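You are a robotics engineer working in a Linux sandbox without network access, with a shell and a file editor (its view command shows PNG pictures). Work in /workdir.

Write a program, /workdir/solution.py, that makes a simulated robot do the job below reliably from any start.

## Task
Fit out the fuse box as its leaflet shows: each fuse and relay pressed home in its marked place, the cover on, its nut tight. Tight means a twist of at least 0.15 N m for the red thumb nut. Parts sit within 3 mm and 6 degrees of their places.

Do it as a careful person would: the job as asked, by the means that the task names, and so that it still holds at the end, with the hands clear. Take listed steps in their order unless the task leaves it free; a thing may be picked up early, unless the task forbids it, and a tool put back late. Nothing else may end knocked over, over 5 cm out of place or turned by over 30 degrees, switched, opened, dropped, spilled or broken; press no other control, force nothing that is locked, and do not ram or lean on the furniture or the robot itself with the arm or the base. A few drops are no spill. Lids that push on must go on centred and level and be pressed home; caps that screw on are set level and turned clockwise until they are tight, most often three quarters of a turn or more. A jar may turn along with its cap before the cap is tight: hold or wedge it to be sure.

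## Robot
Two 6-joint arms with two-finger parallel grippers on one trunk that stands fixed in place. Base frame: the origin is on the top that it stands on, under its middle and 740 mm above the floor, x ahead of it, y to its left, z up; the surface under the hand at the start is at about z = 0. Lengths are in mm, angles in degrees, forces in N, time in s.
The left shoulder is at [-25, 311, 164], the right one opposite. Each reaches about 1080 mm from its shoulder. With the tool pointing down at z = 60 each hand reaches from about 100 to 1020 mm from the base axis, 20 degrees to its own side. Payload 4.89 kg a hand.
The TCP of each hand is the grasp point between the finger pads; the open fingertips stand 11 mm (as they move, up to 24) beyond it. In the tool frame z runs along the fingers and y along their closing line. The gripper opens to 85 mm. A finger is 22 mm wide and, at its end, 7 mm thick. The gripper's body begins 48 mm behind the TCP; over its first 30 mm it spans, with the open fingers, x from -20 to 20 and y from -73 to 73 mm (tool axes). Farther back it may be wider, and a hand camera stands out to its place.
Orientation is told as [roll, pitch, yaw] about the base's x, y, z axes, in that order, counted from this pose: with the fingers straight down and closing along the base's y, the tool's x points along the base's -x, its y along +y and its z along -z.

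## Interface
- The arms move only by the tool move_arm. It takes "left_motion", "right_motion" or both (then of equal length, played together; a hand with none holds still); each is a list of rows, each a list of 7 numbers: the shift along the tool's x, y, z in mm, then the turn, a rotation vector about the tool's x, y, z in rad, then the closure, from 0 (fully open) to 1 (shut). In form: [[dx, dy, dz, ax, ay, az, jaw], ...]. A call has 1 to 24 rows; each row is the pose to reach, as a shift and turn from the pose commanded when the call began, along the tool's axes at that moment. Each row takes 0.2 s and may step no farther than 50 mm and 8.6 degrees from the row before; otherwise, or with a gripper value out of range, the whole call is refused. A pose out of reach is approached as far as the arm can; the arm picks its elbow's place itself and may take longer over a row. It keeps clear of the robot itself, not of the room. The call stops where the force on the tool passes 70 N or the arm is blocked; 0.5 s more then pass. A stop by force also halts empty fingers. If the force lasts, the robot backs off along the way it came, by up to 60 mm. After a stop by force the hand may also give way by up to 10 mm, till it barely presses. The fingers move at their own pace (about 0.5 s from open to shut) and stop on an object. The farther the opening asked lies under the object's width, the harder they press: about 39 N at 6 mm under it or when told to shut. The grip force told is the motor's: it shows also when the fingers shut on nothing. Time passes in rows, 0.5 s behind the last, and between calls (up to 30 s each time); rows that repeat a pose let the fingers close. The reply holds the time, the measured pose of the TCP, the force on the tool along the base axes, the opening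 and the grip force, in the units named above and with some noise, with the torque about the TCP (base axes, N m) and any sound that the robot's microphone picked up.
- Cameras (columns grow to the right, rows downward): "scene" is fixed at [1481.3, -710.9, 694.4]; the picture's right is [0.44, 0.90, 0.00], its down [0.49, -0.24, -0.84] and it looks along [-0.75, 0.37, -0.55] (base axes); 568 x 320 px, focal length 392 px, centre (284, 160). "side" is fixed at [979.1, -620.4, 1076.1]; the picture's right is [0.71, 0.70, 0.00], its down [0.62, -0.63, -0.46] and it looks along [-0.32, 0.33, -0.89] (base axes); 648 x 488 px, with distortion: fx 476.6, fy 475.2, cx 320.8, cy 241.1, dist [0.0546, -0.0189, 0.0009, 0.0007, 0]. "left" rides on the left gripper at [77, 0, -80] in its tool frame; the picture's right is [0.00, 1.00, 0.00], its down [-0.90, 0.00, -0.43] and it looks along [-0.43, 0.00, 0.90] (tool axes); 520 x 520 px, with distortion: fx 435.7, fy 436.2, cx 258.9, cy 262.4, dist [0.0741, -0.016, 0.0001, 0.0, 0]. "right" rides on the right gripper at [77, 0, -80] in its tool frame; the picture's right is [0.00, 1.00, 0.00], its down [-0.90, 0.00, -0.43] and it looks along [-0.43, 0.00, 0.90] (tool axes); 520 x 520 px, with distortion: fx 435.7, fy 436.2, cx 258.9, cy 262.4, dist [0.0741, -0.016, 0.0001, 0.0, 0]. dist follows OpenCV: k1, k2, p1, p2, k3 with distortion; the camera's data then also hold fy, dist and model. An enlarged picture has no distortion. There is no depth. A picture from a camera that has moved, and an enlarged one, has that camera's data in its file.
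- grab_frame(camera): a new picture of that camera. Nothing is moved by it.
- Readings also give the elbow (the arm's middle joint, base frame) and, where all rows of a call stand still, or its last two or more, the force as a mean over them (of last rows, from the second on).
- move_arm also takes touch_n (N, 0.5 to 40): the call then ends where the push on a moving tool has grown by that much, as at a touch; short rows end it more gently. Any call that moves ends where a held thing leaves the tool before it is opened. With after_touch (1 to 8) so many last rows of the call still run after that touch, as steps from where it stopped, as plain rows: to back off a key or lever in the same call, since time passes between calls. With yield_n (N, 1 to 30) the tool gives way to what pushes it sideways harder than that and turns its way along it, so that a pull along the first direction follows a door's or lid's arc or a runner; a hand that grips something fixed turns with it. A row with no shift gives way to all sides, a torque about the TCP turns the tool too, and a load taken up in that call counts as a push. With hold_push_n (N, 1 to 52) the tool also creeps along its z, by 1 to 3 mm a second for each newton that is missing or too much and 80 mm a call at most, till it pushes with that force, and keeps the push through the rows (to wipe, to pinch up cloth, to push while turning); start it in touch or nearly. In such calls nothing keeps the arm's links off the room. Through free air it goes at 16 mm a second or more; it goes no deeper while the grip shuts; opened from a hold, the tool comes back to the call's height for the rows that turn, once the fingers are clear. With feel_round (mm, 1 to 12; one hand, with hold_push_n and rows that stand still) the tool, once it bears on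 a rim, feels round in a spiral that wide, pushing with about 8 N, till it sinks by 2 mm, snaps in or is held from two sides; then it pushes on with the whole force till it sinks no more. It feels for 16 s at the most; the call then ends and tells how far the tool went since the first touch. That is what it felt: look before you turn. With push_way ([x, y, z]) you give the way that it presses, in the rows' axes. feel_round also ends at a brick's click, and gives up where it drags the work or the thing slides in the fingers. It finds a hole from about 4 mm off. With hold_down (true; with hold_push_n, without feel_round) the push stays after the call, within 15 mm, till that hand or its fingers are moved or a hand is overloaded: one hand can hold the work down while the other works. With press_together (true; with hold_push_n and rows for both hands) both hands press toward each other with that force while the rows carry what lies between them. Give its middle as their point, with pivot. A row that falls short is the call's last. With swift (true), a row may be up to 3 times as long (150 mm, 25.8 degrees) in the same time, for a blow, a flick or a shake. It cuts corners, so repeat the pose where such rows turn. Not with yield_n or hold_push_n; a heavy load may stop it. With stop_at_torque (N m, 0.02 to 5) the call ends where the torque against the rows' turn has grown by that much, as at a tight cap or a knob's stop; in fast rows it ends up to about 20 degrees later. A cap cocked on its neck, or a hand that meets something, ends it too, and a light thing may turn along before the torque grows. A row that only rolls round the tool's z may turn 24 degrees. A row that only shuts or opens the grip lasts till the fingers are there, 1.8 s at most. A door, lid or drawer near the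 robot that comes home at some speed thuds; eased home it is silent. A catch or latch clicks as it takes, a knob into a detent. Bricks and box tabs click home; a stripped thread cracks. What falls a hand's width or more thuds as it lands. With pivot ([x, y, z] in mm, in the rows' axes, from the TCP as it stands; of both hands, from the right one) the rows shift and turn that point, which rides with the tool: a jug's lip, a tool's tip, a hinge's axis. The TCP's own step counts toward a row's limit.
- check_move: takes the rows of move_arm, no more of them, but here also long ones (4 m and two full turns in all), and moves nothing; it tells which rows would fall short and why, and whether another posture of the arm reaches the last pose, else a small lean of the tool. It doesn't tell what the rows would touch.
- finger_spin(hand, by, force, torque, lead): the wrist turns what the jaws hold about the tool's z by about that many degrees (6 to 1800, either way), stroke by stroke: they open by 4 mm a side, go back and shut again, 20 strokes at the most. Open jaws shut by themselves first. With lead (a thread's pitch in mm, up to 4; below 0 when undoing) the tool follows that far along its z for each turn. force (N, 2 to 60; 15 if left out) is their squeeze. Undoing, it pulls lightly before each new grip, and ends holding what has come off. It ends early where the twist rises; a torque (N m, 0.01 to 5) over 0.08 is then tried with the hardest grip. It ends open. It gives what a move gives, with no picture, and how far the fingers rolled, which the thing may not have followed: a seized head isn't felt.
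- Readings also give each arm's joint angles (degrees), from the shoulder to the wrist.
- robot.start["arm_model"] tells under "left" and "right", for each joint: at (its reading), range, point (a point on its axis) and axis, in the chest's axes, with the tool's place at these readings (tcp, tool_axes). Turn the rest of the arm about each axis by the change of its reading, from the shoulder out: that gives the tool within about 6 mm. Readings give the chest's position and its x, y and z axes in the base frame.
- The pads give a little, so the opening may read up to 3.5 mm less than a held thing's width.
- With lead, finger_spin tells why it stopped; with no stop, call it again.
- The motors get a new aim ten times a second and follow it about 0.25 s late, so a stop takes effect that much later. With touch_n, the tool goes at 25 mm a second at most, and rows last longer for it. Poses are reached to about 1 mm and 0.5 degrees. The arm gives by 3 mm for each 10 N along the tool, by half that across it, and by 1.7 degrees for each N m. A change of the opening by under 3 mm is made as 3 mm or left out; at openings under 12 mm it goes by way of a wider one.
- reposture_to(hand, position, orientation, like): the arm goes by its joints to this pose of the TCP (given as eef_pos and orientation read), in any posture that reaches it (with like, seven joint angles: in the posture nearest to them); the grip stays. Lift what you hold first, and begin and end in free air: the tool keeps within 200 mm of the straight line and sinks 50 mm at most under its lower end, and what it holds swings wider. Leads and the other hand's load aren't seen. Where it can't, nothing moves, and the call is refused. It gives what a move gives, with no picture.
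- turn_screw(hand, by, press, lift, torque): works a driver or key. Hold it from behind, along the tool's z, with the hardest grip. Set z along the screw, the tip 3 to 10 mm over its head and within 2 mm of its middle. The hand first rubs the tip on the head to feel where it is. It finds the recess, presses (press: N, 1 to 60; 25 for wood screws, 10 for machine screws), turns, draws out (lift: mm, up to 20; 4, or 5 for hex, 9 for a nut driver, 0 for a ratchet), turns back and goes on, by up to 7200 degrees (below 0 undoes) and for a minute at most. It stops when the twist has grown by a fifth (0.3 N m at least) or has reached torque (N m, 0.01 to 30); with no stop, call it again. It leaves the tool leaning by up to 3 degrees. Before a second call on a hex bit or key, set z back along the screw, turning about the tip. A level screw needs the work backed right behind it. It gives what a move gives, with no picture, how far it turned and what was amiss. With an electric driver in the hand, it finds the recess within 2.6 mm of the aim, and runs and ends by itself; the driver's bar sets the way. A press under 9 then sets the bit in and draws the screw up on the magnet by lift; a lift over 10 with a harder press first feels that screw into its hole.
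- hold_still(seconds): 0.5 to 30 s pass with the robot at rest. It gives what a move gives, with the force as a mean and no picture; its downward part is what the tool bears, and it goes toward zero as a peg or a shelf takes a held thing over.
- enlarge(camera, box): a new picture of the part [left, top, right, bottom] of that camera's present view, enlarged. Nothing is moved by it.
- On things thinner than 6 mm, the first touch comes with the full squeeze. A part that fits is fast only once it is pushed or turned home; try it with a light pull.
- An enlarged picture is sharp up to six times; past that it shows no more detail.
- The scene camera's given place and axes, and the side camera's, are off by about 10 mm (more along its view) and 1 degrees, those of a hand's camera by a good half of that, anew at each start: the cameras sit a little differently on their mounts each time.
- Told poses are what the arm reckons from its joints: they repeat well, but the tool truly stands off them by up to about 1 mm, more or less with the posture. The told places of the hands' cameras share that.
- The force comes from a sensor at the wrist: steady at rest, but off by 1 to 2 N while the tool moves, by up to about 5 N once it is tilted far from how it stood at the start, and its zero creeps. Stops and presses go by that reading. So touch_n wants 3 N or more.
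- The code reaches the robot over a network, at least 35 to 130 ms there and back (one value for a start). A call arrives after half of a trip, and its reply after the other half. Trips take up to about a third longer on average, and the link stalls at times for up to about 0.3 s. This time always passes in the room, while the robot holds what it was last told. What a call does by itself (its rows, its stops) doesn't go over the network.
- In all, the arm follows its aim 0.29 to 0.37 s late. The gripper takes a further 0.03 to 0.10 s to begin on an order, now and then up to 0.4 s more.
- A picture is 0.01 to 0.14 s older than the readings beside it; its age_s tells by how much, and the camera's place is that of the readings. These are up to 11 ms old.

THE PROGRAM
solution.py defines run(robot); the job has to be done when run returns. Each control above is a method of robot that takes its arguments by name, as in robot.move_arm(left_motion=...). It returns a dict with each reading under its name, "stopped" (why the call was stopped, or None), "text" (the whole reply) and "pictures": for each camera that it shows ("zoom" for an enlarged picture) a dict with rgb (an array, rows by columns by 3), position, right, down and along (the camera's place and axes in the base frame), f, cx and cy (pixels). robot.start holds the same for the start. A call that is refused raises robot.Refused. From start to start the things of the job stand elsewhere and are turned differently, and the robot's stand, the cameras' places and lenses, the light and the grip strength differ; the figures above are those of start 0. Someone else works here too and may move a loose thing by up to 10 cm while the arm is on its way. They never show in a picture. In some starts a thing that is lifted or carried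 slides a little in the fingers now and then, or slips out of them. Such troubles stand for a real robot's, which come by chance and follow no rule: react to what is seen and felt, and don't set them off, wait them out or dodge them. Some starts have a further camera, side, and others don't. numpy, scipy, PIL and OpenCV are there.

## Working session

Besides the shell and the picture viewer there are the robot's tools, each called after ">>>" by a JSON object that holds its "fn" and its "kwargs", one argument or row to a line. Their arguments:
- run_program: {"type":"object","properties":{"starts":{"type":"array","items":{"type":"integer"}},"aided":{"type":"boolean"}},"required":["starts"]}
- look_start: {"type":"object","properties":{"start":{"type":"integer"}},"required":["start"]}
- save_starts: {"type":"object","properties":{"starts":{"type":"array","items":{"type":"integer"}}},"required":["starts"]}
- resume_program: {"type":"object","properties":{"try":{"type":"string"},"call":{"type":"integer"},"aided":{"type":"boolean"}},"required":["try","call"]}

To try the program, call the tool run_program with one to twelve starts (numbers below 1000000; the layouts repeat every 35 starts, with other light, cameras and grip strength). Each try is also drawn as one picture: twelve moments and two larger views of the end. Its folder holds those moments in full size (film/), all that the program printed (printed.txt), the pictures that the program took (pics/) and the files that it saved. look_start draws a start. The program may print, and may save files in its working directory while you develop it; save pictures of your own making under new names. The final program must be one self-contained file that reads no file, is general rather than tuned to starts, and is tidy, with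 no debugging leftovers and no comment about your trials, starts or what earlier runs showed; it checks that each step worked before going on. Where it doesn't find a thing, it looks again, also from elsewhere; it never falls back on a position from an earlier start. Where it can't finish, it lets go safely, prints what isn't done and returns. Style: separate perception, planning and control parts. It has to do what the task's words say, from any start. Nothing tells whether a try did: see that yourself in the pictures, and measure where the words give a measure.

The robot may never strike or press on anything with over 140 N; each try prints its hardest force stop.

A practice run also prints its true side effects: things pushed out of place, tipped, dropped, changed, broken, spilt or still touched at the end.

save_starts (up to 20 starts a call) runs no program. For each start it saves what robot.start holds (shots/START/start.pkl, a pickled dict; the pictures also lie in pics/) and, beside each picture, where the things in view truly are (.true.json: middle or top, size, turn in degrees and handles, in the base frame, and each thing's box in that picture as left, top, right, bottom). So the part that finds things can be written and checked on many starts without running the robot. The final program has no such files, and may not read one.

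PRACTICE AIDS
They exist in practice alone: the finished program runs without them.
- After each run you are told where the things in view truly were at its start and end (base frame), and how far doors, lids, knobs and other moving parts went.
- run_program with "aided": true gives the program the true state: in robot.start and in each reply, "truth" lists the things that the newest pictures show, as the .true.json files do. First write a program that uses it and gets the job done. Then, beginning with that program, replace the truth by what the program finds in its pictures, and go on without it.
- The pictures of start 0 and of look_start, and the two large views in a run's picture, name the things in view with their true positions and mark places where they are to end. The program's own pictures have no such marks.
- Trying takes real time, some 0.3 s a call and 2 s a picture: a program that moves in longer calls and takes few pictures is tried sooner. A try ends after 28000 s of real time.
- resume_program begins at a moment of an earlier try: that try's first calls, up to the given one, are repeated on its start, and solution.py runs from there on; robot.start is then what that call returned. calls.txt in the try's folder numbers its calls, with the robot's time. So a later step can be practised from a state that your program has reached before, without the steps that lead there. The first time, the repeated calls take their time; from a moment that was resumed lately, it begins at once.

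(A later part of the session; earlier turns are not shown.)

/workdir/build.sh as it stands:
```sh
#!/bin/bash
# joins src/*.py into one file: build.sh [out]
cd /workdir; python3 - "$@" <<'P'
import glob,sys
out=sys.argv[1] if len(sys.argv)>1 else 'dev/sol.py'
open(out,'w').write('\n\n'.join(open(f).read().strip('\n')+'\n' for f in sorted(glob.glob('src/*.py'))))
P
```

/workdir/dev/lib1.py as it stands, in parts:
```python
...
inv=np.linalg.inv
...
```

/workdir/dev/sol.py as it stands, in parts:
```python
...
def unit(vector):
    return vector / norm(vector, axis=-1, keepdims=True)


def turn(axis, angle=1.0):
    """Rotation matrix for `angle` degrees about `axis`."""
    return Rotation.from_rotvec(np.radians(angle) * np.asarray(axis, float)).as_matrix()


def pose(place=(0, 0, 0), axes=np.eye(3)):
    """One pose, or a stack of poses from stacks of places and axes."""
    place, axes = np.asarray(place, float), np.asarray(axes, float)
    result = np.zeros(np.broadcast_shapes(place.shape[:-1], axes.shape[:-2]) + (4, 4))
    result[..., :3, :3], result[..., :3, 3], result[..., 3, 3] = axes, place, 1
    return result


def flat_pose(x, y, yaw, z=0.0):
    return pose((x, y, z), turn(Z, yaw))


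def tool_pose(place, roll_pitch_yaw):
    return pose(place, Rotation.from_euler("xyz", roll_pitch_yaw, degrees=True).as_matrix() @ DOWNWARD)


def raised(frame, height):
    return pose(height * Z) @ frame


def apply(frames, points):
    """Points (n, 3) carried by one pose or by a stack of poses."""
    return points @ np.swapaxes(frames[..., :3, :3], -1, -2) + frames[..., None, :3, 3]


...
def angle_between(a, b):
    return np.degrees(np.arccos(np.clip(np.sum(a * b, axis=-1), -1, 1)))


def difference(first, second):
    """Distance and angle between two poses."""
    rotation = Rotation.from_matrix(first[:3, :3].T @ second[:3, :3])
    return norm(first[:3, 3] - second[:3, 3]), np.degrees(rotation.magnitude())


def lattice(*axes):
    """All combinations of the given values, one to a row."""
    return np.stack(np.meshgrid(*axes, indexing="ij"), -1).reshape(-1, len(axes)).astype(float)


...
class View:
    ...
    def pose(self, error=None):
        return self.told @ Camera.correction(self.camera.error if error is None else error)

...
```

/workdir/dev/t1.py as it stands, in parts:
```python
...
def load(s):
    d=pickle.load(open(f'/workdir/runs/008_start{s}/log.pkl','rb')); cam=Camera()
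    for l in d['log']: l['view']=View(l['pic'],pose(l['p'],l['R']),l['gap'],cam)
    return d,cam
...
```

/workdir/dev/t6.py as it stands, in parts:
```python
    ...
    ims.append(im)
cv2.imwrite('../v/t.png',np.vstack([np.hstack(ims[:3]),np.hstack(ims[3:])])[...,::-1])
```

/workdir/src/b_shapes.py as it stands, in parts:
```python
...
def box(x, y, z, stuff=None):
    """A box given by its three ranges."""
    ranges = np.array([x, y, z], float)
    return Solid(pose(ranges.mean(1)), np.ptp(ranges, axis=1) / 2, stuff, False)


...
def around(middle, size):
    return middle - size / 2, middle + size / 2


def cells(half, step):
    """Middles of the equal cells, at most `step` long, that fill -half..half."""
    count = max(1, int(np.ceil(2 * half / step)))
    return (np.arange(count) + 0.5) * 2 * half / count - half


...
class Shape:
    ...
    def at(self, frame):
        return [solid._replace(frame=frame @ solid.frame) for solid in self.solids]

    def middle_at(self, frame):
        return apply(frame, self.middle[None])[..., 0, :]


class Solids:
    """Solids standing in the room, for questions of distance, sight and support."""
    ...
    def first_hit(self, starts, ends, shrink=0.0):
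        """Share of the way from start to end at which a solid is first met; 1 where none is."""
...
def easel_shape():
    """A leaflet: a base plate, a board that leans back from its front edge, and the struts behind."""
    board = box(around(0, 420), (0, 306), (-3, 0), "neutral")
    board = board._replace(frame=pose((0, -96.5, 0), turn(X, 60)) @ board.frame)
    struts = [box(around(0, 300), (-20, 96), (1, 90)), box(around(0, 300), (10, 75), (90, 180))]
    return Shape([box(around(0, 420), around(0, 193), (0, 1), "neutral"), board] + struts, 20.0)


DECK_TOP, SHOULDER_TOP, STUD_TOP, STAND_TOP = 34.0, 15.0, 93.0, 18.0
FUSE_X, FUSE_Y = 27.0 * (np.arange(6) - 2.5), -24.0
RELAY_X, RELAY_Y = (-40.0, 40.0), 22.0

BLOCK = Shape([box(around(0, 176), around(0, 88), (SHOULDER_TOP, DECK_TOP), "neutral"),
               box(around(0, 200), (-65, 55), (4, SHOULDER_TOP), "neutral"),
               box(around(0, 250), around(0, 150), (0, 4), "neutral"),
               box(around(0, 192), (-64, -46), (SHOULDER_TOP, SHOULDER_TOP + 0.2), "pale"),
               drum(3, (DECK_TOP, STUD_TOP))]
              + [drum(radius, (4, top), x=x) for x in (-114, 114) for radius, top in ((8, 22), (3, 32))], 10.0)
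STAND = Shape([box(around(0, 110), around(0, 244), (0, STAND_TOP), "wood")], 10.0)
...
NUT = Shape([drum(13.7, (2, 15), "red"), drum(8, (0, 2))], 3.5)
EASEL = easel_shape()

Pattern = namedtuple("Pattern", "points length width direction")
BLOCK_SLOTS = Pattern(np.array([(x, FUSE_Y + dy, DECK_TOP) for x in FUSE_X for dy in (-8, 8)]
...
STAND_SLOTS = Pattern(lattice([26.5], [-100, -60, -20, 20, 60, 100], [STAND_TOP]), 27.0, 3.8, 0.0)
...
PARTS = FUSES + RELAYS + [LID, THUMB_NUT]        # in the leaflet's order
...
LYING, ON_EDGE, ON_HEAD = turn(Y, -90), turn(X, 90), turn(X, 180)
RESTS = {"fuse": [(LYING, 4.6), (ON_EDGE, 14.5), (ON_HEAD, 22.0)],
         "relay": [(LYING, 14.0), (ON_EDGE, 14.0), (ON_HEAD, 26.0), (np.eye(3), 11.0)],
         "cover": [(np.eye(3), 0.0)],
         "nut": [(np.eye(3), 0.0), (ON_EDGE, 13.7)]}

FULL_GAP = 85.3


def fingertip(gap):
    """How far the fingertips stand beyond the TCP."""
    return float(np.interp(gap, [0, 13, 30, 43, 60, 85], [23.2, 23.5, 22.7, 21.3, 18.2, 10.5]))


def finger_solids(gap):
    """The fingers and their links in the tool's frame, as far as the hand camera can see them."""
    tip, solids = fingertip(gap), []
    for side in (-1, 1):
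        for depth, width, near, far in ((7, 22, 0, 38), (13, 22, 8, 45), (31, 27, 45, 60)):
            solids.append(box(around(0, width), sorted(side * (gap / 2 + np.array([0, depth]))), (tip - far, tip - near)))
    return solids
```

View /workdir/v/t.png

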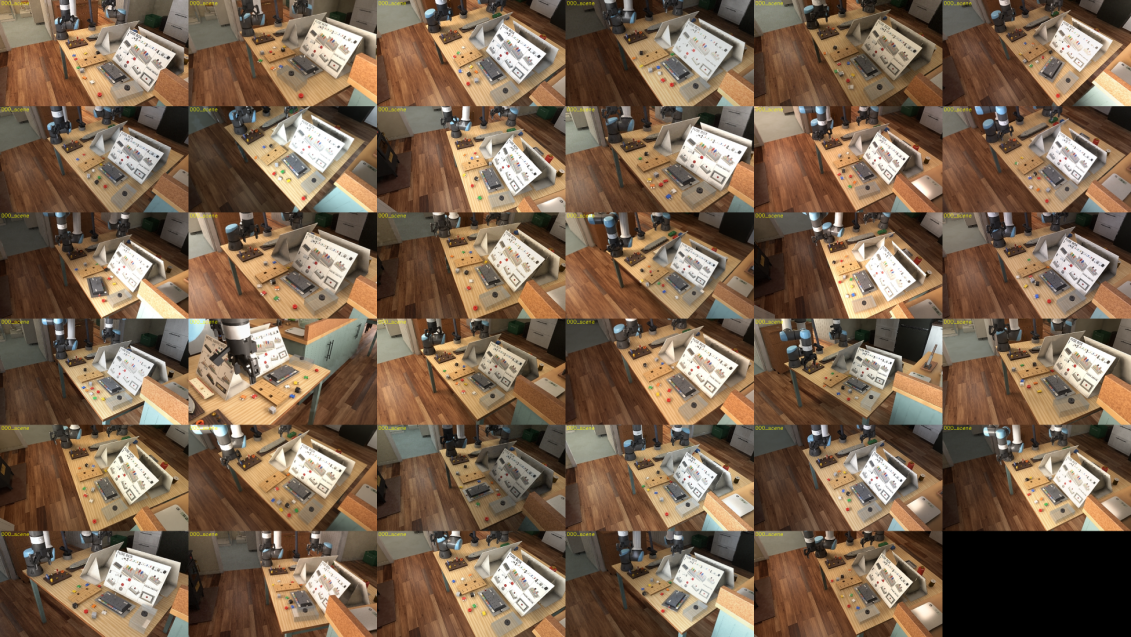

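```bash
cd /workdir && python3 - <<'P'
import pickle,numpy as np,glob
for s in [35,36,37,38,39,40,41,42,43,44,46]:
    d=pickle.load(open(f'runs/008_start{s}/log.pkl','rb'))
    seen={t['name']:t for t in d['start']['truth']}
    for i,l in enumerate(d['log']):
        for t in l['truth'] or []:
            if t['name'] in seen and np.linalg.norm(np.subtract(t['centre'],seen[t['name']]['centre']))>3: print(s,i,l['tag'],t['name'],seen[t['name']]['centre'],t['centre'],t['yaw'])
            seen[t['name']]=t
d=pickle.load(open('shots/0/start.pkl','rb')); print(d.keys()); print(d['arm_model']['right'])
P
```

```text
35 5 survey mushroom vent [325.0, -351.0, 20.0] [325.0, -247.0, 20.0] -90.0
35 5 survey mushroom vent [325.0, -247.0, 20.0] [325.0, -351.0, 20.0] -90.0
35 16 black relay mushroom vent [325.0, -351.0, 20.0] [325.0, -247.0, 20.0] -90.0
35 16 black relay mushroom vent [325.0, -247.0, 20.0] [325.0, -351.0, 20.0] -90.0
36 5 survey mushroom vent [325.0, -351.0, 20.0] [325.0, -247.0, 20.0] -90.0
36 5 survey mushroom vent [325.0, -247.0, 20.0] [325.0, -351.0, 20.0] -90.0
36 15 black relay mushroom vent [325.0, -351.0, 20.0] [325.0, -247.0, 20.0] -90.0
36 16 large red fuse mushroom vent [325.0, -247.0, 20.0] [325.0, -351.0, 20.0] -90.0
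36 16 large red fuse mushroom vent [325.0, -351.0, 20.0] [325.0, -247.0, 20.0] -90.0
36 17 grey relay mushroom vent [325.0, -247.0, 20.0] [325.0, -351.0, 20.0] -90.0
36 18 large yellow fuse mushroom vent [325.0, -351.0, 20.0] [325.0, -247.0, 20.0] -90.0
36 18 large yellow fuse mushroom vent [325.0, -247.0, 20.0] [325.0, -351.0, 20.0] -90.0
36 19 large white fuse mushroom vent [325.0, -351.0, 20.0] [325.0, -247.0, 20.0] -90.0
37 5 survey mushroom vent [325.0, -351.0, 20.0] [325.0, -247.0, 20.0] -90.0
37 5 survey mushroom vent [325.0, -247.0, 20.0] [325.0, -351.0, 20.0] -90.0
37 19 large green fuse mushroom vent [325.0, -351.0, 20.0] [325.0, -247.0, 20.0] -90.0
37 20 large white fuse mushroom vent [325.0, -247.0, 20.0] [325.0, -351.0, 20.0] -90.0
38 5 survey mushroom vent [325.0, -351.0, 20.0] [325.0, -247.0, 20.0] -90.0
38 5 survey mushroom vent [325.0, -247.0, 20.0] [325.0, -351.0, 20.0] -90.0
38 16 large green fuse mushroom vent [325.0, -351.0, 20.0] [325.0, -247.0, 20.0] -90.0
38 18 large orange fuse mushroom vent [325.0, -247.0, 20.0] [325.0, -351.0, 20.0] -90.0
38 19 black relay mushroom vent [325.0, -351.0, 20.0] [325.0, -247.0, 20.0] -90.0
39 5 survey mushroom vent [325.0, -351.0, 20.0] [325.0, -247.0, 20.0] -90.0
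39 5 survey mushroom vent [325.0, -247.0, 20.0] [325.0, -351.0, 20.0] -90.0
39 19 black relay mushroom vent [325.0, -351.0, 20.0] [325.0, -247.0, 20.0] -90.0
40 0 survey mushroom vent [325.0, -351.0, 20.0] [325.0, -247.0, 20.0] -90.0
40 5 survey mushroom vent [325.0, -247.0, 20.0] [325.0, -351.0, 20.0] -90.0
40 14 black relay mushroom vent [325.0, -351.0, 20.0] [325.0, -247.0, 20.0] -90.0
40 16 grey relay mushroom vent [325.0, -247.0, 20.0] [325.0, -351.0, 20.0] -90.0
40 17 large yellow fuse mushroom vent [325.0, -351.0, 20.0] [325.0, -247.0, 20.0] -90.0
40 18 large orange fuse mushroom vent [325.0, -247.0, 20.0] [325.0, -351.0, 20.0] -90.0
41 0 survey mushroom vent [325.0, -351.0, 20.0] [325.0, -247.0, 20.0] -90.0
41 5 survey mushroom vent [325.0, -247.0, 20.0] [325.0, -351.0, 20.0] -90.0
41 17 large orange fuse mushroom vent [325.0, -351.0, 20.0] [325.0, -247.0, 20.0] -90.0
41 17 large orange fuse mushroom vent [325.0, -247.0, 20.0] [325.0, -351.0, 20.0] -90.0
41 18 large blue fuse mushroom vent [325.0, -351.0, 20.0] [325.0, -247.0, 20.0] -90.0
41 19 large red fuse mushroom vent [325.0, -247.0, 20.0] [325.0, -351.0, 20.0] -90.0
41 19 large red fuse mushroom vent [325.0, -351.0, 20.0] [325.0, -247.0, 20.0] -90.0
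42 20 black relay mushroom vent [275.0, -401.0, 20.0] [275.0, -297.0, 20.0] -90.0
42 20 black relay mushroom vent [275.0, -297.0, 20.0] [275.0, -401.0, 20.0] -90.0
42 21 large blue fuse mushroom vent [275.0, -401.0, 20.0] [275.0, -297.0, 20.0] -90.0
43 0 survey mushroom vent [325.0, -401.0, 20.0] [325.0, -297.0, 20.0] -90.0
44 5 survey mushroom vent [325.0, -351.0, 20.0] [325.0, -247.0, 20.0] -90.0
46 5 survey mushroom vent [325.0, -351.0, 20.0] [325.0, -247.0, 20.0] -90.0
46 5 survey mushroom vent [325.0, -247.0, 20.0] [325.0, -351.0, 20.0] -90.0
46 18 large green fuse mushroom vent [325.0, -351.0, 20.0] [325.0, -247.0, 20.0] -90.0
46 19 large yellow fuse mushroom vent [325.0, -247.0, 20.0] [325.0, -351.0, 20.0] -90.0
dict_keys(['stopped', 'text', 't', 'left_eef_pos', 'left_orientation', 'left_wrist_force', 'left_moment', 'left_finger_gap', 'left_finger_force', 'left_joint angles', 'left_elbow', 'right_eef_pos', 'right_orientation', 'right_wrist_force', 'right_moment', 'right_finger_gap', 'right_finger_force', 'right_joint angles', 'right_elbow', 'chest position', 'chest axes', 'pictures', 'arm_model'])
{'at': [-24.99, -21.35, 0.0, 118.93, 97.45, 90.08, -25.01], 'range': [[-170.0, 170.0], [-95.0, 112.0], [0.0, 0.0], [2.0, 164.0], [-66.0, 273.0], [-170.0, 170.0], [-175.0, 175.0]], 'point': [[60.0, -420.0, 0.0], [118.3, -294.9, 0.0], [118.3, -294.9, 0.0], [-77.3, -348.3, 395.9], [274.9, -512.4, 344.2], [328.5, -397.3, 344.2], [418.9, -439.6, 243.9]], 'axis': [[0.0, 0.0, 1.0], [0.4225, 0.9064, 0.0], [0.0, 0.0, 0.0], [0.4225, 0.9064, 0.0], [-0.4225, -0.9064, 0.0], [-0.9064, 0.4225, 0.0022], [-0.0026, -0.0003, -1.0]], 'slides': [False, False, False, False, False, False, False], 'tcp': [418.5, -439.6, 101.9], 'tool_axes': [[-1.0, -0.0003, 0.0026], [-0.0003, 1.0, -0.0003], [-0.0026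, -0.0003, -1.0]]}
```

```bash
cd /workdir && cat > src/g_routes.py <<'E'
# ======================================================================
# Planning: the arm, the room it needs, and routes
# ======================================================================

SHOULDER = np.array([60.0, -420.0, 164.0])
UPPER_ARM, FOREARM, SIDE_STEP, WRIST_STEP, HAND_LENGTH = 425.0, 392.0, 134.0, 100.0, 242.0
FULL_STRETCH = 811.0              # from the shoulder to the wrist, with the elbow still a little bent
ROW_SHIFT, ROW_TURN = 36.0, 7.5   # the longest steps of a route
PASSING_ROOM = 12.0               # clearance kept while travelling


class Posture:
    """The right arm's posture, elbow up, for a stack of tool poses."""

    def __init__(self, tools):
        wrist = tools[:, :3, 3] - HAND_LENGTH * tools[:, :3, 2] - SHOULDER
        radius = np.maximum(norm(wrist[:, :2], axis=1), SIDE_STEP)
        swing = np.degrees(np.arctan2(wrist[:, 1], wrist[:, 0]) - np.arcsin(SIDE_STEP / radius))
        self.plane = pose(SHOULDER, turn(swing[:, None] * Z))
        local = inv(self.plane) @ tools
        pitch, bend, roll = Rotation.from_matrix(local[:, :3, :3] @ DOWNWARD).as_euler("YXZ", degrees=True).T
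        self.angles = np.c_[swing, pitch, bend, roll]
        link = turn(pitch[:, None] * Y)
        self.wrist = pose((local[:, :3, 3] - HAND_LENGTH * local[:, :3, 2] - WRIST_STEP * link[:, :, 0]) * (1, 0, 1), link)
        self.stretch = norm(self.wrist[:, :3, 3], axis=1)
        self.possible = ((self.stretch < FULL_STRETCH) & (radius > 280) & (abs(pitch) < 75)
                         & (bend > -50) & (bend < 72) & (abs(roll) < 170))

    @staticmethod
    def tool_axes(angles):
        return turn(angles[:, :1] * Z) @ Rotation.from_euler("YXZ", angles[:, 1:], degrees=True).as_matrix() @ DOWNWARD

    def links(self):
        """Boxes round the upper arm, the forearm and the wrist; each frame is a stack."""
        place, stretch = self.wrist[:, :3, 3], np.minimum(self.stretch, FULL_STRETCH)
        slope = np.arctan2(place[:, 2], place[:, 0]) + np.arccos(
            np.clip((UPPER_ARM ** 2 + stretch ** 2 - FOREARM ** 2) / (2 * UPPER_ARM * stretch), -1, 1))
        upper = pose(axes=turn(-np.degrees(slope)[:, None] * Y))
        elbow = UPPER_ARM * upper[:, :3, 0]
        along = unit(place - elbow)
        fore = pose(elbow, np.stack([along, np.broadcast_to(Y, along.shape), np.cross(along, Y)], -1))
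        boxes = [(upper, box((0, UPPER_ARM + 55), (70, 200), around(0, 115))),
                 (fore, box((-55, FOREARM + 42), (-55, 70), around(0, 92))),
                 (self.wrist, box((-62, 60), (70, SIDE_STEP + 44), around(0, 88)))]
        return [solid._replace(frame=self.plane @ frame @ solid.frame) for frame, solid in boxes]


def hand_solids(gap):
    """Boxes round the whole hand in the tool's frame, its bulkier parts with room to spare."""
    tip, half_gap = fingertip(gap), gap / 2
    return finger_solids(gap) + [
        box(around(0, 41), around(0, gap + 26), (-60, tip - 42)),                   # inner knuckles
        box(around(0, 38), around(0, min(2 * (half_gap + 46), 146)), (-60, tip - 58)),
        box(around(0, 44), around(0, 146), (-95, -52)),                             # outer links
        box(around(0, 80), around(0, 84), (-108, -75)),                             # palm
        box((35, 106), around(0, 44), (-122, -74)),                                 # camera
        box((-72, -35), around(0, 50), (-124, -74)),                                # counterweight
        box(around(0, 88), around(0, 54), (-310, -108)), box(around(0, 54), around(0, 88), (-310, -108))]


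def separation(frames, first_half, second_half):
    """Gaps between pairs of boxes (separating axes); `frames` place the second box in the first one's frame."""
    axes, place, size = frames[:, :3, :3], frames[:, :3, 3], abs(frames[:, :3, :3])
    first = abs(place) - first_half - np.einsum("nij,nj->ni", size, second_half)
    second = abs(np.einsum("ni,nij->nj", place, axes)) - second_half - np.einsum("ni,nij->nj", first_half, size)
    a, b = [1, 2, 0], [2, 0, 1]
    edges = (abs(place[:, b, None] * axes[:, a] - place[:, a, None] * axes[:, b])
             - first_half[:, a, None] * size[:, b] - first_half[:, b, None] * size[:, a]
             - second_half[:, None, a] * size[:, :, b] - second_half[:, None, b] * size[:, :, a])
    edges = np.where(size < 0.999, edges / np.sqrt(np.maximum(1 - size ** 2, 1e-6)), -np.inf)
    return np.max([first.max(1), second.max(1), edges.max((1, 2))], axis=0)


class Room:
    """Tells how much room the arm has among some solids, and finds routes between them."""

    def __init__(self, solids):
        self.solids = Solids(solids)

    def gaps(self, movers, enough):
        """For boxes whose frames are stacks: the least gap in each pose, and how crowded it is in all."""
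        count = len(movers[0].frame)
        least, crowding = np.full(count, enough), np.zeros(count)
        for mover in movers:
            centres = apply(self.solids.inverse, mover.frame[:, :3, 3])
            rough = norm(np.maximum(abs(centres) - self.solids.half, 0), axis=-1) - norm(mover.half)
            solid, index = np.nonzero(rough < enough)
            gaps = separation(self.solids.inverse[solid] @ mover.frame[index], self.solids.half[solid, 0],
                              np.broadcast_to(mover.half, (len(index), 3)))
            np.minimum.at(least, index, gaps)
            np.add.at(crowding, index, np.square(np.maximum(1 - gaps / enough, 0)))
        return least, crowding

    def clearance(self, tools, gap, load=(), enough=8.0):
        """The least gap (very low where the arm can't take the pose) and a cost of being cramped, for each pose."""
        posture = Posture(tools)
        hand = [solid._replace(frame=tools @ solid.frame) for solid in hand_solids(gap) + list(load)]
        least, crowding = self.gaps(hand + posture.links(), enough)
        return np.where(posture.possible, least, -99.0), crowding + np.square(np.maximum(posture.stretch - 780, 0) / 25)

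    def route(self, start, end, gap, load=()):
        """Legs from one tool pose to another: up, across and down, as low as is safe. None if there is no way."""
        def room_on(leg):
            steady = np.all(abs(np.diff(Posture(leg).angles, axis=0)) < 30)
            return self.clearance(leg, gap, load, PASSING_ROOM)[0].min() if steady else -99

        at_start, at_end = self.clearance(np.array([start, end]), gap, load, PASSING_ROOM)[0]
        if difference(start, end)[0] < 25 and room_on(glide(start, end)) >= min(at_start, at_end, PASSING_ROOM) - 1:
            return [glide(start, end)]
        levels = np.arange(min(start[2, 3], end[2, 3]), 420, 25.0)
        for detour, level in itertools.product((False, True), levels):
            first, last = (within_reach(raised(tool, max(level - tool[2, 3], 0))) for tool in (start, end))
            middle = within_reach(tool_pose((*(first + last)[:2, 3] / 2 - (0, 70), level + 40), (0, 0, 0)))
            corners = [start, first] + [middle] * detour + [last, end]
            legs = [glide(a, b) for a, b in zip(corners, corners[1:])]
            if (all(room_on(leg) >= PASSING_ROOM for leg in legs[1:-1])
                    and room_on(legs[0]) >= min(at_start, 2) - 1 and room_on(legs[-1]) >= min(at_end, 2) - 1):
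                return [leg for leg in legs if max(difference(leg[0], leg[-1])) > 0.1]
        return None


def within_reach(tool):
    """The pose, drawn back toward the shoulder as far as it has to be."""
    for _ in range(40):
        posture = Posture(tool[None])
        if posture.stretch[0] < FULL_STRETCH - 1:
            break
        tool = pose((FULL_STRETCH - 2 - posture.stretch[0]) * posture.plane[0, :3, 0]) @ tool
    return tool


def glide(start, end):
    """Poses from start to end, the TCP on a straight line and the wrist's joints turning evenly."""
    first, last = Posture(np.array([start, end])).angles
    count = max(norm(end[:3, 3] - start[:3, 3]) / ROW_SHIFT, 1)
    while True:
        shares = np.linspace(0, 1, int(np.ceil(count)) + 1)[:, None]
        axes = Rotation.from_matrix(Posture.tool_axes(first + shares * (last - first)))
        steepest = np.degrees((axes[:-1].inv() * axes[1:]).magnitude().max())
        if steepest <= ROW_TURN:
            return pose(start[:3, 3] + shares * (end - start)[:3, 3], axes.as_matrix())
        count = np.ceil(count) * steepest / ROW_TURN


def look_poses(room, point, distance, gap):
    """Tool poses from which the hand camera has a free view of a point, the roomiest first."""
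    angles = lattice([-25, 0, 25], [-35, -20, 0, 20], np.arange(-180, 180, 30))
    axes = Rotation.from_euler("YXZ", angles[:, [1, 0, 2]], degrees=True).as_matrix() @ DOWNWARD
    eyes = point - distance * axes @ CAMERA_AXIS
    tools = pose(eyes - axes @ CAMERA_PLACE, axes)
    least, crowding = room.clearance(tools, gap, enough=30.0)
    steepness = -(axes @ CAMERA_AXIS)[:, 2]
    usable = (least > PASSING_ROOM + 3) & (steepness > 0.65) & (room.solids.first_hit(eyes, np.tile(point + 10 * Z, (len(eyes), 1))) >= 1)
    return tools[usable], eyes[usable], (crowding + 3 * (1 - steepness))[usable]


def wrist_travel(tool, tools):
    """How far the wrist's joints turn between one pose and each of some others, in degrees."""
    return abs(Posture(tools).angles - Posture(tool[None]).angles).max(1)
E
cat > src/h_grasps.py <<'E'
# ======================================================================
# Planning: grasps, and where to take a part next
# ======================================================================

PAD_WIDTH, PAD_LENGTH = 22.0, 38.0
PICK_HOVER = 60.0                 # height over a grasp from which the part gets a last look
SEAT, UPRIGHT, FLAT = 0, 1, 2     # kinds of goal, best first: home, ready to be taken from above, or merely in the open

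Goal = namedtuple("Goal", "rank fixture place entry hover lean")
Goal.__doc__ = """A part's place in a fixture's frame, the depth it enters there, the height to come from, the tool's greatest lean."""


def grasps(part, frame):
    """Tool poses that pinch the part's body, with the widths between the pads and the grips' qualities."""
    body = part.shape.at(frame)[0]
    axes, centre = body.frame[:3, :3], body.frame[:3, 3]
    normals = [turn(Z, angle) @ X for angle in np.arange(0, 360, 15 if body.round else 90)]
    trials = lattice(np.arange(-45, 46, 7.5), [1.8, 4, 6.5, 9], np.arange(-18, 19, 1.5))
    lean, rise, shift = np.radians(trials[:, :1]), trials[:, 1:2], trials[:, 2:]
    tools, widths, qualities = [], [], []
    for normal in normals + [Z, -Z] * (part.kind == "nut"):
        closing = axes @ normal
        if abs(closing[2]) > 0.6:
            continue
        up = Z if normal[2] == 0 else X
        across = np.cross(up, normal)
        width = 2 * (body.half[0] if body.round and normal[2] == 0 else abs(body.half @ normal))
        breadth = 3.0 if body.round and normal[2] == 0 else abs(body.half @ across)
        face = lattice(cells(breadth, 1.0), cells(body.half @ up, 1.0)) @ np.array([across, up]) @ axes.T
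        down = unit(closing * closing[2] - Z)
        sideways = np.cross(closing, down)
        z, x = np.cos(lean) * down + np.sin(lean) * sideways, np.cos(lean) * sideways - np.sin(lean) * down
        tips = shift * sideways + ((face @ down).max() + 0.5 - rise - abs(np.sin(lean)) * PAD_WIDTH / 2) * down
        depth, aside = (np.sum(tips * way, axis=1, keepdims=True) - way @ face.T for way in (z, x))
        touched = (depth > 0) & (depth < PAD_LENGTH) & (abs(aside) < PAD_WIDTH / 2)
        area = touched.sum(1)
        offset = abs(touched @ (face @ sideways)) / np.maximum(area, 1)
        if body.round and normal[2] == 0:
            offset += abs(np.where(lean == 0, shift, 0)[:, 0]) / 2
        good = (area > 28) & (offset < (0.4 if body.round else 4.0))
        places = centre + tips - fingertip(width) * z
        tools.append(pose(places, np.stack([x, np.broadcast_to(closing, x.shape), z], -1))[good])
        widths.append(np.full(good.sum(), width))
        qualities.append((np.log(np.minimum(area / len(face), 0.5) + 0.01) - 0.15 * offset - 0.5 * lean[:, 0] ** 2)[good])
    return np.concatenate(tools), np.concatenate(widths), np.concatenate(qualities)


def goals(part):
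    """Every place to which the part may be taken."""
    flips = [flat_pose(0, 0, yaw) for yaw in (0, 180)]
    turns = [flat_pose(0, 0, yaw) for yaw in np.arange(0, 360, 30)]
    open_top = [pose((x, y, STAND_TOP)) for x, y in ((-25, -95), (-25, 0), (-25, 92))]
    if part.kind == "cover":
        return ([Goal(SEAT, "block", part.seat @ flip, 25, 98, 47) for flip in flips]
                + [Goal(UPRIGHT, "stand", flat_pose(0, y, 90, STAND_TOP) @ flip, 0, 40, 47) for y in (-25, 0) for flip in flips])
    if part.kind == "nut":
        return ([Goal(SEAT, "block", part.seat @ way, 0, 30, 4) for way in turns]
                + [Goal(UPRIGHT, "stand", spot @ way, 0, 40, 70) for spot in open_top for way in turns])
    lying = [Goal(FLAT, "stand", spot @ flat_pose(0, 10, 90, height) @ pose(axes=axes) @ flip, 0, 40, 50)
             for spot in open_top for axes, height in RESTS[part.kind][:1] for flip in flips]
    if part.kind == "fuse":
        upright = [Goal(UPRIGHT, "stand", pose(slot, turn(Z, 90)) @ flip, BLADE_LENGTH, 45, 70)
                   for slot in STAND_SLOTS.points for flip in flips]
    else:
        upright = [Goal(UPRIGHT, "stand", raised(spot, 11) @ way, 0, 40, 70) for spot in open_top for way in turns[::3]]
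    return [Goal(SEAT, "block", part.seat @ flip, BLADE_LENGTH, 52, 25) for flip in flips] + upright + lying


def opening_for(width):
    """How far the fingers open round a part."""
    return width + (8.0 if width < 15 else 12.0)


class Planner:
    """Chooses grasps and goals for one part among the things on the bench."""

    def __init__(self, bench, part):
        self.bench, self.part = bench, part
        self.room = Room(bench.solids(part))

    def costs_at(self, tools, widths, hover):
        """The cost of going down to each pose from above with the fingers round the part; infinite if it can't be done."""
        costs = np.zeros(len(tools))
        for height, shut in ((0, False), (0, True), (hover / 2, False), (hover, False)):
            for width in np.unique(widths):
                chosen = np.flatnonzero((widths == width) & np.isfinite(costs))
                if len(chosen):
                    least, crowding = self.room.clearance(raised(tools[chosen], height), width if shut else opening_for(width))
                    costs[chosen] += np.where(least > (0.8 if height == 0 else 2.0), 0 if shut else crowding / 4, np.inf)
        return costs

    def costs_of_goal(self, goal, holds, widths):
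        """The cost of reaching a goal with each hold (the tool's pose in the part's frame)."""
        frame = self.bench.fixtures[goal.fixture] @ goal.place
        costs = np.full(len(holds), np.inf)
        if goal.rank != SEAT and not self.is_free(frame):
            return costs
        tools = frame @ holds
        lean = angle_between(tools[:, :3, 2], -Z)
        chosen = lean < goal.lean
        if goal.rank == SEAT and self.part.kind == "nut":
            chosen &= norm(holds[:, :2, 3], axis=1) < 1.2
        if chosen.any():
            costs[chosen] = self.costs_at(tools[chosen], widths[chosen], goal.hover)
        if goal.rank == SEAT:
            costs += lean / 20 + (2.0 * abs(holds[:, 1, 1]) if self.part.kind in ("fuse", "relay") else 0)
        return costs

    def is_free(self, frame):
        """Whether the part, put down there, is well clear of the other loose parts."""
        others = Room(self.bench.loose_solids(self.part))
        return others.gaps(self.part.shape.at(frame[None]), 22.0)[0][0] >= 22

    def load(self, hold):
        return self.part.shape.at(inv(hold))

    def hover_over(self, goal, hold):
        return raised(self.bench.fixtures[goal.fixture] @ goal.place @ hold, goal.hover)

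    def choose_grasp(self, tool, ranks, shunned=()):
        """The best grasp for the best kind of goal that can be reached: the tool's pose and the part's width there."""
        frame = self.bench.places[self.part.name]
        tools, widths, qualities = grasps(self.part, frame)
        costs = self.costs_at(tools, widths, PICK_HOVER) - qualities + wrist_travel(tool, tools) / 200
        for failed in shunned:
            costs += 1.5 * (angle_between(tools[:, :3, :3].swapaxes(1, 2), failed[:3, :3].T).max(1) < 12)
        order = np.argsort(costs)[:np.isfinite(costs).sum()]
        tools, widths, costs = tools[order], widths[order], costs[order]
        holds = inv(frame) @ tools
        for rank in ranks if len(tools) else ():
            options = [goal for goal in goals(self.part) if goal.rank == rank]
            totals = np.array([costs + self.costs_of_goal(goal, holds, widths) for goal in options]).reshape(-1, len(tools))
            for best in np.argsort(totals, axis=None)[:min(np.isfinite(totals).sum(), 12)]:
                goal, index = options[best // len(tools)], best % len(tools)
                if self.room.route(raised(tools[index], PICK_HOVER), self.hover_over(goal, holds[index]),
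                                   widths[index], self.load(holds[index])) is not None:
                    return tools[index], widths[index], goal
        return None
E
python3 - <<'P'
import re
p='/workdir/src/b_shapes.py'; s=open(p).read()
s=s.replace("FULL_GAP = 85.3\n","FULL_GAP = 85.3\nCAMERA_PLACE, CAMERA_AXIS = np.array([77.0, 0, -80]), np.array([-0.43, 0, 0.903])     # in the tool's frame\n")
s=s.replace("RELAY_X, RELAY_Y = (-40.0, 40.0), 22.0\n","RELAY_X, RELAY_Y = (-40.0, 40.0), 22.0\nBLADE_LENGTH = 12.0\n")
open(p,'w').write(s)
P
python3 - <<'P'
import json,glob
for f in glob.glob('/workdir/shots/6/pics/*side.true.json'):
    d=json.load(open(f)); print(type(d)); 
    for t in (d if isinstance(d,list) else d['things'])[:5]: print(t)
P
```

```text
<class 'dict'>
{'name': 'fuse block', 'centre': [860.0, -235.0, 47.0], 'size': [250.0, 150.0, 93.0], 'yaw': 0.0, 'tilt': 0, 'foot_top_z': [0.0, 93.0], 'box': [289, 134, 436, 221]}
{'name': 'clear fuse cover', 'centre': [1086.0, -339.0, 34.0], 'size': [184.0, 96.0, 67.0], 'yaw': 95.0, 'tilt': 0, 'foot_top_z': [0.0, 67.0], 'box': [458, 160, 546, 279]}
{'name': 'large yellow fuse', 'centre': [724.0, -244.0, 9.0], 'size': [10.0, 29.0, 34.0], 'yaw': 172.0, 'tilt': 91, 'foot_top_z': [0.0, 18.0], 'box': [275, 176, 294, 196]}
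{'name': 'large green fuse', 'centre': [832.0, -358.0, 4.0], 'size': [10.0, 29.0, 34.0], 'yaw': 68.0, 'tilt': 88, 'foot_top_z': [-1.0, 10.0], 'box': [340, 233, 361, 256]}
{'name': 'large orange fuse', 'centre': [658.0, -168.0, 4.0], 'size': [10.0, 29.0, 34.0], 'yaw': 150.0, 'tilt': 88, 'foot_top_z': [-1.0, 10.0], 'box': [235, 141, 259, 159]}
```

```bash
cd /workdir && cat > src/f_bench.py <<'E'
# ======================================================================
# Perception: what is known about the bench
# ======================================================================


class Bench:
    """Where everything is believed to be."""

    def __init__(self):
        self.fixtures = {}            # the poses of the "block" and the "stand"
        self.scenery = []             # solids of things that have no part in the job
        self.outline = None           # of the table's top
        self.places = {}              # poses of the parts that lie about, by name
        self.seated = []              # parts that are home

    def loose_solids(self, without=None):
        return [solid for part in PARTS if part is not without and part.name in self.places
                for solid in part.shape.at(self.places[part.name])]

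    def block_solids(self, without=None):
        block = self.fixtures["block"]
        return BLOCK.at(block) + [solid for part in self.seated if part is not without
                                  for solid in part.shape.at(block @ part.seat) if solid.stuff != "neutral"]

    def solids(self, without=None):
        """Everything that is in the way, but for one part."""
        stand = STAND.at(self.fixtures["stand"]) if "stand" in self.fixtures else []
        block = self.block_solids(without) if "block" in self.fixtures else []
        return [TABLE] + self.scenery + stand + block + self.loose_solids(without)
E
python3 - <<'P'
p='/workdir/src/b_shapes.py'; s=open(p).read()
s=s.replace("EASEL = easel_shape()\n","EASEL = easel_shape()\nTABLE = box((-500, 2000), (-1500, 1500), (-100, 0))\n")
open(p,'w').write(s)
P
cat > dev/p1.py <<'E'
import sys; sys.path.insert(0,'/workdir/dev')
from sol import *
import json,glob,time
np.set_printoptions(suppress=True,precision=1,linewidth=200)
TN={p.name:{'fuse':'large '+p.name,'relay':p.name,'cover':'clear fuse cover','nut':'red thumb nut'}[p.kind] for p in PARTS}
def truth(s):
    T={}
    for f in glob.glob(f'/workdir/shots/{s}/pics/*.true.json'):
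        for t in json.load(open(f))['things']: T[t['name']]=t
    return T
def frame_of(p,t):
    c=np.array(t['centre'],float); h={'fuse':5,'relay':7.5,'nut':7.5,'cover':33.5}[p.kind]
    R=turn(Z,t['yaw'])@(LYING if t['tilt']>30 else np.eye(3))
    if t['tilt']>30 and p.kind=='fuse':
        if c[2]>6: R=turn(Z,t['yaw'])@turn(X,ROLL)@LYING
        else: c[2]=4.6
    return pose(c-h*R[:,2],R)
ROLL=18
def bench_of(s):
    T=truth(s); b=Bench(); t=T['fuse block']; b.fixtures['block']=flat_pose(*t['centre'][:2],t['yaw'])
    bo=np.array(T['model boat leaflet']['centre'][:2]); d=bo-(519,30)
    b.fixtures['stand']=flat_pose(*(d+(648,-315)),0)
    b.scenery=EASEL.at(flat_pose(*bo,-90))+EASEL.at(flat_pose(*(d+(890,-34)),0))+[box((220+d[0],355+d[0]),(-440+d[1],-210+d[1]),(0,60))]
    for p in PARTS:
        if TN[p.name] in T: b.places[p.name]=frame_of(p,T[TN[p.name]])
        else: print('missing',s,p.name)
    return b
if __name__=='__main__':
  for s in [int(a) for a in sys.argv[1:]] or range(35):
    b=bench_of(s); tool=tool_pose((700,-400,300),(0,0,0)); out=[]; t0=time.time()
    for p in PARTS:
        if p.name not in b.places: continue
        txt=p.name[:3]+':'
        for k in range(4):
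            pl=Planner(b,p); r=pl.choose_grasp(tool,[SEAT,UPRIGHT,FLAT])
            if r is None: txt+='FAIL%s'%b.places[p.name][:3,3]; break
            G,w,goal=r; H=inv(b.places[p.name])@G
            if pl.room.route(tool,raised(G,PICK_HOVER),opening_for(w)) is None: txt+='NOROUTE'
            txt+='%s%d'%('SUF'[goal.rank],angle_between(G[:3,2],-Z))+('c' if G[2,0]<-.05 else '')+('/%d'%(goal.place[1,3]) if goal.rank==1 and p.kind=='fuse' and goal.place[1,3]!=-100 else '')
            tool=pl.hover_over(goal,H); b.places[p.name]=b.fixtures[goal.fixture]@goal.place
            if goal.rank==SEAT: break
        del b.places[p.name]; b.seated.append(p); out.append(txt)
    print(s,'%.0fs'%(time.time()-t0),' '.join(out),flush=True)
E
./build.sh && cd dev && export OMP_NUM_THREADS=1 OPENBLAS_NUM_THREADS=1 && python3 p1.py 0 1
```

```text
0 11s yel:F0F0F0F0 gre:FAIL[ 691.  -455.5    4.6] ora:F0F0F0F0 red:F0F0F0F0 blu:F0F0F0F0 whi:F0F0F0F0 bla:FAIL[ 564.  -223.5   14. ] gre:U37S0 cov:S37c thu:U22cS0
1 8s yel:F29cF0F0F0 gre:F0F0F0F0 ora:F0F0F0F0 red:F0F0F0F0 blu:F0F0F0F0 whi:F0F0F0F0 bla:S0 gre:U22cS0 cov:S0 thu:U37S0
```

```bash
cd /workdir && python3 - <<'P'
p='/workdir/src/h_grasps.py'; s=open(p).read()
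s=s.replace("(0.4 if body.round else 4.0)","(0.4 if body.round else 7.0)")
s=s.replace('pose(slot, turn(Z, 90)) @ flip, BLADE_LENGTH, 45, 70)','pose(slot + 2.5 * Z, turn(Z, 90)) @ flip, BLADE_LENGTH - 2.5, 45, 70)')
open(p,'w').write(s)
P
./build.sh && cd dev && export OMP_NUM_THREADS=1 OPENBLAS_NUM_THREADS=1 && (python3 p1.py $(seq 0 17) > /tmp/a.txt & python3 p1.py $(seq 18 34) > /tmp/b.txt; wait; cat /tmp/a.txt /tmp/b.txt)
```

```text
0 11s yel:U45/-20S0 gre:FAIL[ 691.  -455.5    4.6] ora:U22cS0 red:U45/-20S0 blu:U45/-20S0 whi:U22cS0 bla:FAIL[ 564.  -223.5   14. ] gre:U22cS0 cov:S37c thu:U22cS0
1 9s yel:F29cU45/-60S0 gre:U22c/-20S0 ora:U22c/-60S22 red:U22c/-20S22 blu:U22c/-20S7c whi:U45/-20S0 bla:S0 gre:U22cS0 cov:S0 thu:U37cS0
2 7s yel:U37/-20S0 gre:U22c/-20S0 ora:U45/-60S0 red:FAIL[ 567.6 -428.     4.6] blu:U29cS0 whi:U22c/-20S0 bla:U22cS0 gre:U37S0 cov:S37 thu:S0
3 11s yel:FAIL[ 698.  -455.3    4.6] gre:FAIL[ 697.  -157.     4.6] ora:U22c/-60S7c red:U22c/-20S7 blu:U22c/-20S0 whi:U22c/-20S0 bla:U37S0 gre:U37S0 cov:S37c thu:U7S0
4 8s yel:F0U22c/-20S0 gre:U45/-60S0 ora:U45/-20S7c red:U37/-20S7 blu:U22c/-60S0 whi:F14cU45/-60S0 bla:U37S0 gre:U37S0 cov:S37c thu:S0
5 8s yel:FAIL[ 562.  -436.4    4.6] gre:U37/-60S0 ora:F22U29c/-60S7 red:U29c/-60S7 blu:F0U29c/-60S0 whi:U29c/-60S7 bla:U37S0 gre:U37S0 cov:S37 thu:U45S0
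6 7s yel:F19U45/-60S0 gre:U22c/-20S0 ora:FAIL[ 653.7 -165.5    4.6] red:U22c/-20S7 blu:U22c/-60S0 whi:F0U22c/-20S0 bla:U22cS0 gre:U22cS0 cov:S37c thu:S0
7 21s yel:F0U45/-60S0 gre:U22c/-20S0 ora:U22c/-20S0 red:U45/-20S0 blu:F0U45/-60S0 whi:U22c/-60S0 bla:U22cS0 gre:U37S0 cov:S22c thu:U37FAIL[ 573. -273.   18.]
8 7s yel:U22c/-20S0 gre:FAIL[1005.5 -455.8    4.6] ora:U37/-20S7c red:F0U45/-60S22c blu:U22c/-20S22 whi:U29c/-60S7 bla:U37S0 gre:U22cS0 cov:S37 thu:S0
9 8s yel:U22c/-60S0 gre:U22c/-60S0 ora:U22c/-60S7 red:F0U45/-60S0 blu:U22c/-20S0 whi:FAIL[ 967.9 -381.     4.6] bla:U22cS0 gre:U37S0 cov:S37c thu:S0
10 7s yel:FAIL[ 660.3 -166.6    4.6] gre:U22c/-60S0 ora:U22c/-60S7c red:U37/-60S7 blu:U22c/-20S0 whi:F14cU45/-60S0 bla:U37S0 gre:U22cS0 cov:S29c thu:S0
11 12s yel:U45/-60S0 gre:U45/-20S0 ora:U22c/-20S7c red:U22c/-20S0 blu:U37/-20S0 whi:U22c/-20S0 bla:U22cS0 gre:F14U22cS0 cov:S37c thu:U22S0
12 10s yel:F0U45/-60S0 gre:FAIL[ 525.8 -262.     4.6] ora:FAIL[ 626.  -204.8    4.6] red:F0U22c/-60S7c blu:U22c/-60S7 whi:F0U45/-60S7c bla:U45S0 gre:U22cS7 cov:S22 thu:U14cS0
13 19s yel:FAIL[ 656.  -216.1    4.6] gre:U22c/-60S0 ora:U22c/-60S7c red:U22cS0 blu:U45/-20S0 whi:U22c/-60S0 bla:U22cS0 gre:U37S0 cov:S37c thu:U14cU7cS0
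14 9s yel:F22cU45/-60S0 gre:U45/-60S0 ora:U22c/-20S7c red:U22c/-20S22 blu:F29U22c/-20S7c whi:U45/-60S0 bla:U37S0 gre:U22cS0 cov:S37c thu:U45cS0
15 9s yel:U45/-60S0 gre:U37/-60S0 ora:U29cS7 red:U37S7c blu:U29cS0 whi:U22cS7 bla:U37S0 gre:F29U22cS0 cov:S37 thu:S0
16 10s yel:U45/-60S0 gre:U22c/-60S0 ora:F0U45/-60S14c red:U37/-60S0 blu:U37/-20S0 whi:F0U22c/-20S7 bla:U22cS0 gre:U22cS0 cov:S14c thu:S0
17 10s yel:U37/-60S0 gre:U22cS0 ora:FAIL[ 710.5 -182.5    4.6] red:F0U22cS7 blu:U22cS0 whi:U22c/-20S0 bla:U22cS0 gre:U37S0 cov:S45c thu:U22S0
18 6s yel:FAIL[ 988.3 -370.     4.6] gre:U22c/-20S0 ora:U22c/-60S7c red:U22c/-20S7 blu:U37/-60S0 whi:U45/-20S0 bla:U22cS0 gre:U22cS0 cov:S37c thu:S0
19 8s yel:U22cS0 gre:U22c/-60S0 ora:FAIL[ 500.4 -237.9    4.6] red:FAIL[ 558.9 -268.     4.6] blu:F0U45/-60S0 whi:U22c/-20S0 bla:U22cS0 gre:U37S0 cov:S37c thu:U37S0
20 7s yel:U45/-60S0 gre:U22c/-60S0 ora:U45/-60S0 red:U22c/-60S0 blu:U45/-60S0 whi:U22c/-60S0 bla:U45S0 gre:FAIL[ 636.3 -457.7   14. ] cov:S37c thu:S0
21 6s yel:U22c/-60S0 gre:U45/-60S0 ora:U22c/-20S7c red:U22c/-60S0 blu:FAIL[ 572.3 -207.6    4.6] whi:F14cU45/-60S7c bla:U22cS0 gre:FAIL[ 481.7 -242.7   14. ] cov:S37c thu:S0
22 7s yel:U22cS0 gre:F14cU45/-60S0 ora:FAIL[ 647.  -455.9    4.6] red:U37/-60S7 blu:U22c/-20S0 whi:F14cU45/-20S0 bla:U22cS0 gre:U22cS0 cov:S37c thu:S0
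23 7s yel:F0U45/-60S0 gre:U22cS7 ora:U37/-20S0 red:F14cU45/-60S0 blu:FAIL[ 724.7 -431.8    4.6] whi:U22c/-60S22 bla:U37S0 gre:U37S0 cov:S37c thu:S0
24 11s yel:F22cU45/-60S0 gre:U22c/-20S0 ora:U45/-60S7c red:U22c/-20S0 blu:FAIL[ 559.4 -244.4    4.6] whi:F0U22c/-20S0 bla:U22cS0 gre:U22cS0 cov:S37c thu:U45S0
25 13s yel:U22c/-20S0 gre:F37U22c/-20S7c ora:FAIL[ 674.  -154.6    4.6] red:FAIL[ 729.3 -355.7    4.6] blu:U22c/-20S0 whi:U22c/-20S22 bla:U22cS0 gre:U37S0 cov:S29c thu:U14S0
26 11s yel:U45/-20S0 gre:U22c/-20S0 ora:U45/-20S7c red:U22c/-20S0 blu:U37/-20S7 whi:F0U45/-60S0 bla:U37S0 gre:U37S0 cov:S22c thu:U29cS0
27 10s yel:U29c/-20S0 gre:U45/-60S0 ora:S7c red:F19U45/-60S7 blu:U37/-60S0 whi:U45/-60S0 bla:U37S0 gre:U22cS0 cov:S37c thu:U29S0
28 8s yel:U22c/-20S0 gre:U22c/-20S0 ora:U22c/-20S14 red:F0U45/-60S7c blu:U22c/-20S0 whi:U22c/-20S0 bla:U22cS0 gre:U37S0 cov:S37c thu:S0
29 13s yel:U22c/-20S0 gre:U22c/-20S0 ora:U45/-60S0 red:U37/-60S0 blu:FAIL[ 730.4 -410.     4.6] whi:U22c/-20S0 bla:U37S0 gre:F22cU37S0 cov:S37c thu:U14cS0
30 7s yel:FAIL[ 561.6 -365.     4.6] gre:U45/-60S0 ora:U22c/-60S14 red:FAIL[ 659.8 -162.7    4.6] blu:F37U22c/-60S7 whi:U22c/-60S0 bla:U45S0 gre:U22cS0 cov:S37c thu:S0
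31 8s yel:F0U45/-60S0 gre:U22c/-20S0 ora:FAIL[ 645.4 -156.7    4.6] red:F37cU45/-60S7 blu:U22c/-60S0 whi:U45/-20S0 bla:F7U22cS0 gre:U37S0 cov:S29c thu:S0
32 8s yel:U22c/-60S0 gre:U29c/-60S0 ora:U29c/-60S7c red:U29c/-60S7 blu:U29c/-60S0 whi:U29c/-60S0 bla:U22cS0 gre:F37cU37S0 cov:S37c thu:S0
33 6s yel:FAIL[ 511.5 -415.8    4.6] gre:FAIL[ 615.  -212.3    4.6] ora:FAIL[ 676.6 -318.8    4.6] red:F0U45S7c blu:F7cU29cS0 whi:U22cS0 bla:U37S0 gre:U37S0 cov:S22 thu:S0
34 9s yel:U22c/-60S0 gre:U22c/-20S0 ora:F37cU45/-60S22c red:U37/-20S14c blu:U37/-20S0 whi:F0U45/-60S0 bla:U37S0 gre:U37S0 cov:S29c thu:S0
```

```bash
cd /workdir && cat > dev/p2.py <<'E'
from p1 import *
def plan_view(b,p,c,size=130,px=260,tool=None,gap=0):
    im=np.full((px,px,3),235,np.uint8); k=px/size
    def poly(s,col,fill=True):
        P=apply(s.frame,lattice(*[(-h,h) for h in s.half]))[:,:2]
        u=np.c_[(P[:,0]-c[0])*k+px/2,px/2-(P[:,1]-c[1])*k]
        h=cv2.convexHull(np.int32(np.clip(u,-5000,5000)))
        if fill: cv2.fillConvexPoly(im,h,col)
        cv2.polylines(im,[h],True,(0,0,0) if fill else col,1)
    for s in b.scenery: poly(s,(255,255,255),False if s.frame[2,3]>5 else True)
    for s in b.scenery[1::4]: poly(s,(255,0,255),False)
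    for s in STAND.at(b.fixtures['stand']): poly(s,(140,190,220))
    for s in sorted(b.block_solids(),key=lambda s:s.frame[2,3]+s.half[2]): poly(s,(150,150,150))
    for s in b.loose_solids(p): poly(s,(200,160,100))
    for s in p.shape.at(b.places[p.name]): poly(s,(0,0,255))
    if tool is not None:
        for s in finger_solids(gap)[::3]: poly(s._replace(frame=tool@s.frame),(0,160,0),False)
    return im
if __name__=='__main__':
    ims=[]
    for s in range(35):
        b=bench_of(s); tool=tool_pose((700,-400,300),(0,0,0))
        for p in PARTS[:8]:
            pl=Planner(b,p); T,w,q=grasps(p,b.places[p.name]); c=pl.costs_at(T,w,PICK_HOVER)
            if not np.isfinite(c).any() or (np.isfinite(c).sum()<40 and pl.choose_grasp(tool,[0,1,2]) is None):
                im=plan_view(b,p,p.shape.middle_at(b.places[p.name]),170,220); cv2.putText(im,f'{s} {p.name[:6]} {np.isfinite(c).sum()}',(3,14),0,.5,(0,0,0),1); ims.append(np.pad(im,((2,2),(2,2),(0,0))))
            del b.places[p.name]; b.seated.append(p)
    ims+=[ims[0]*0]*(-len(ims)%8)
    cv2.imwrite('../v/t.png',np.vstack([np.hstack(ims[i:i+8]) for i in range(0,len(ims),8)]))
E
cd dev && export OMP_NUM_THREADS=1 OPENBLAS_NUM_THREADS=1 && time python3 p2.py
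```

```text
real	0m27.810s
user	0m27.191s
sys	0m0.584s
```

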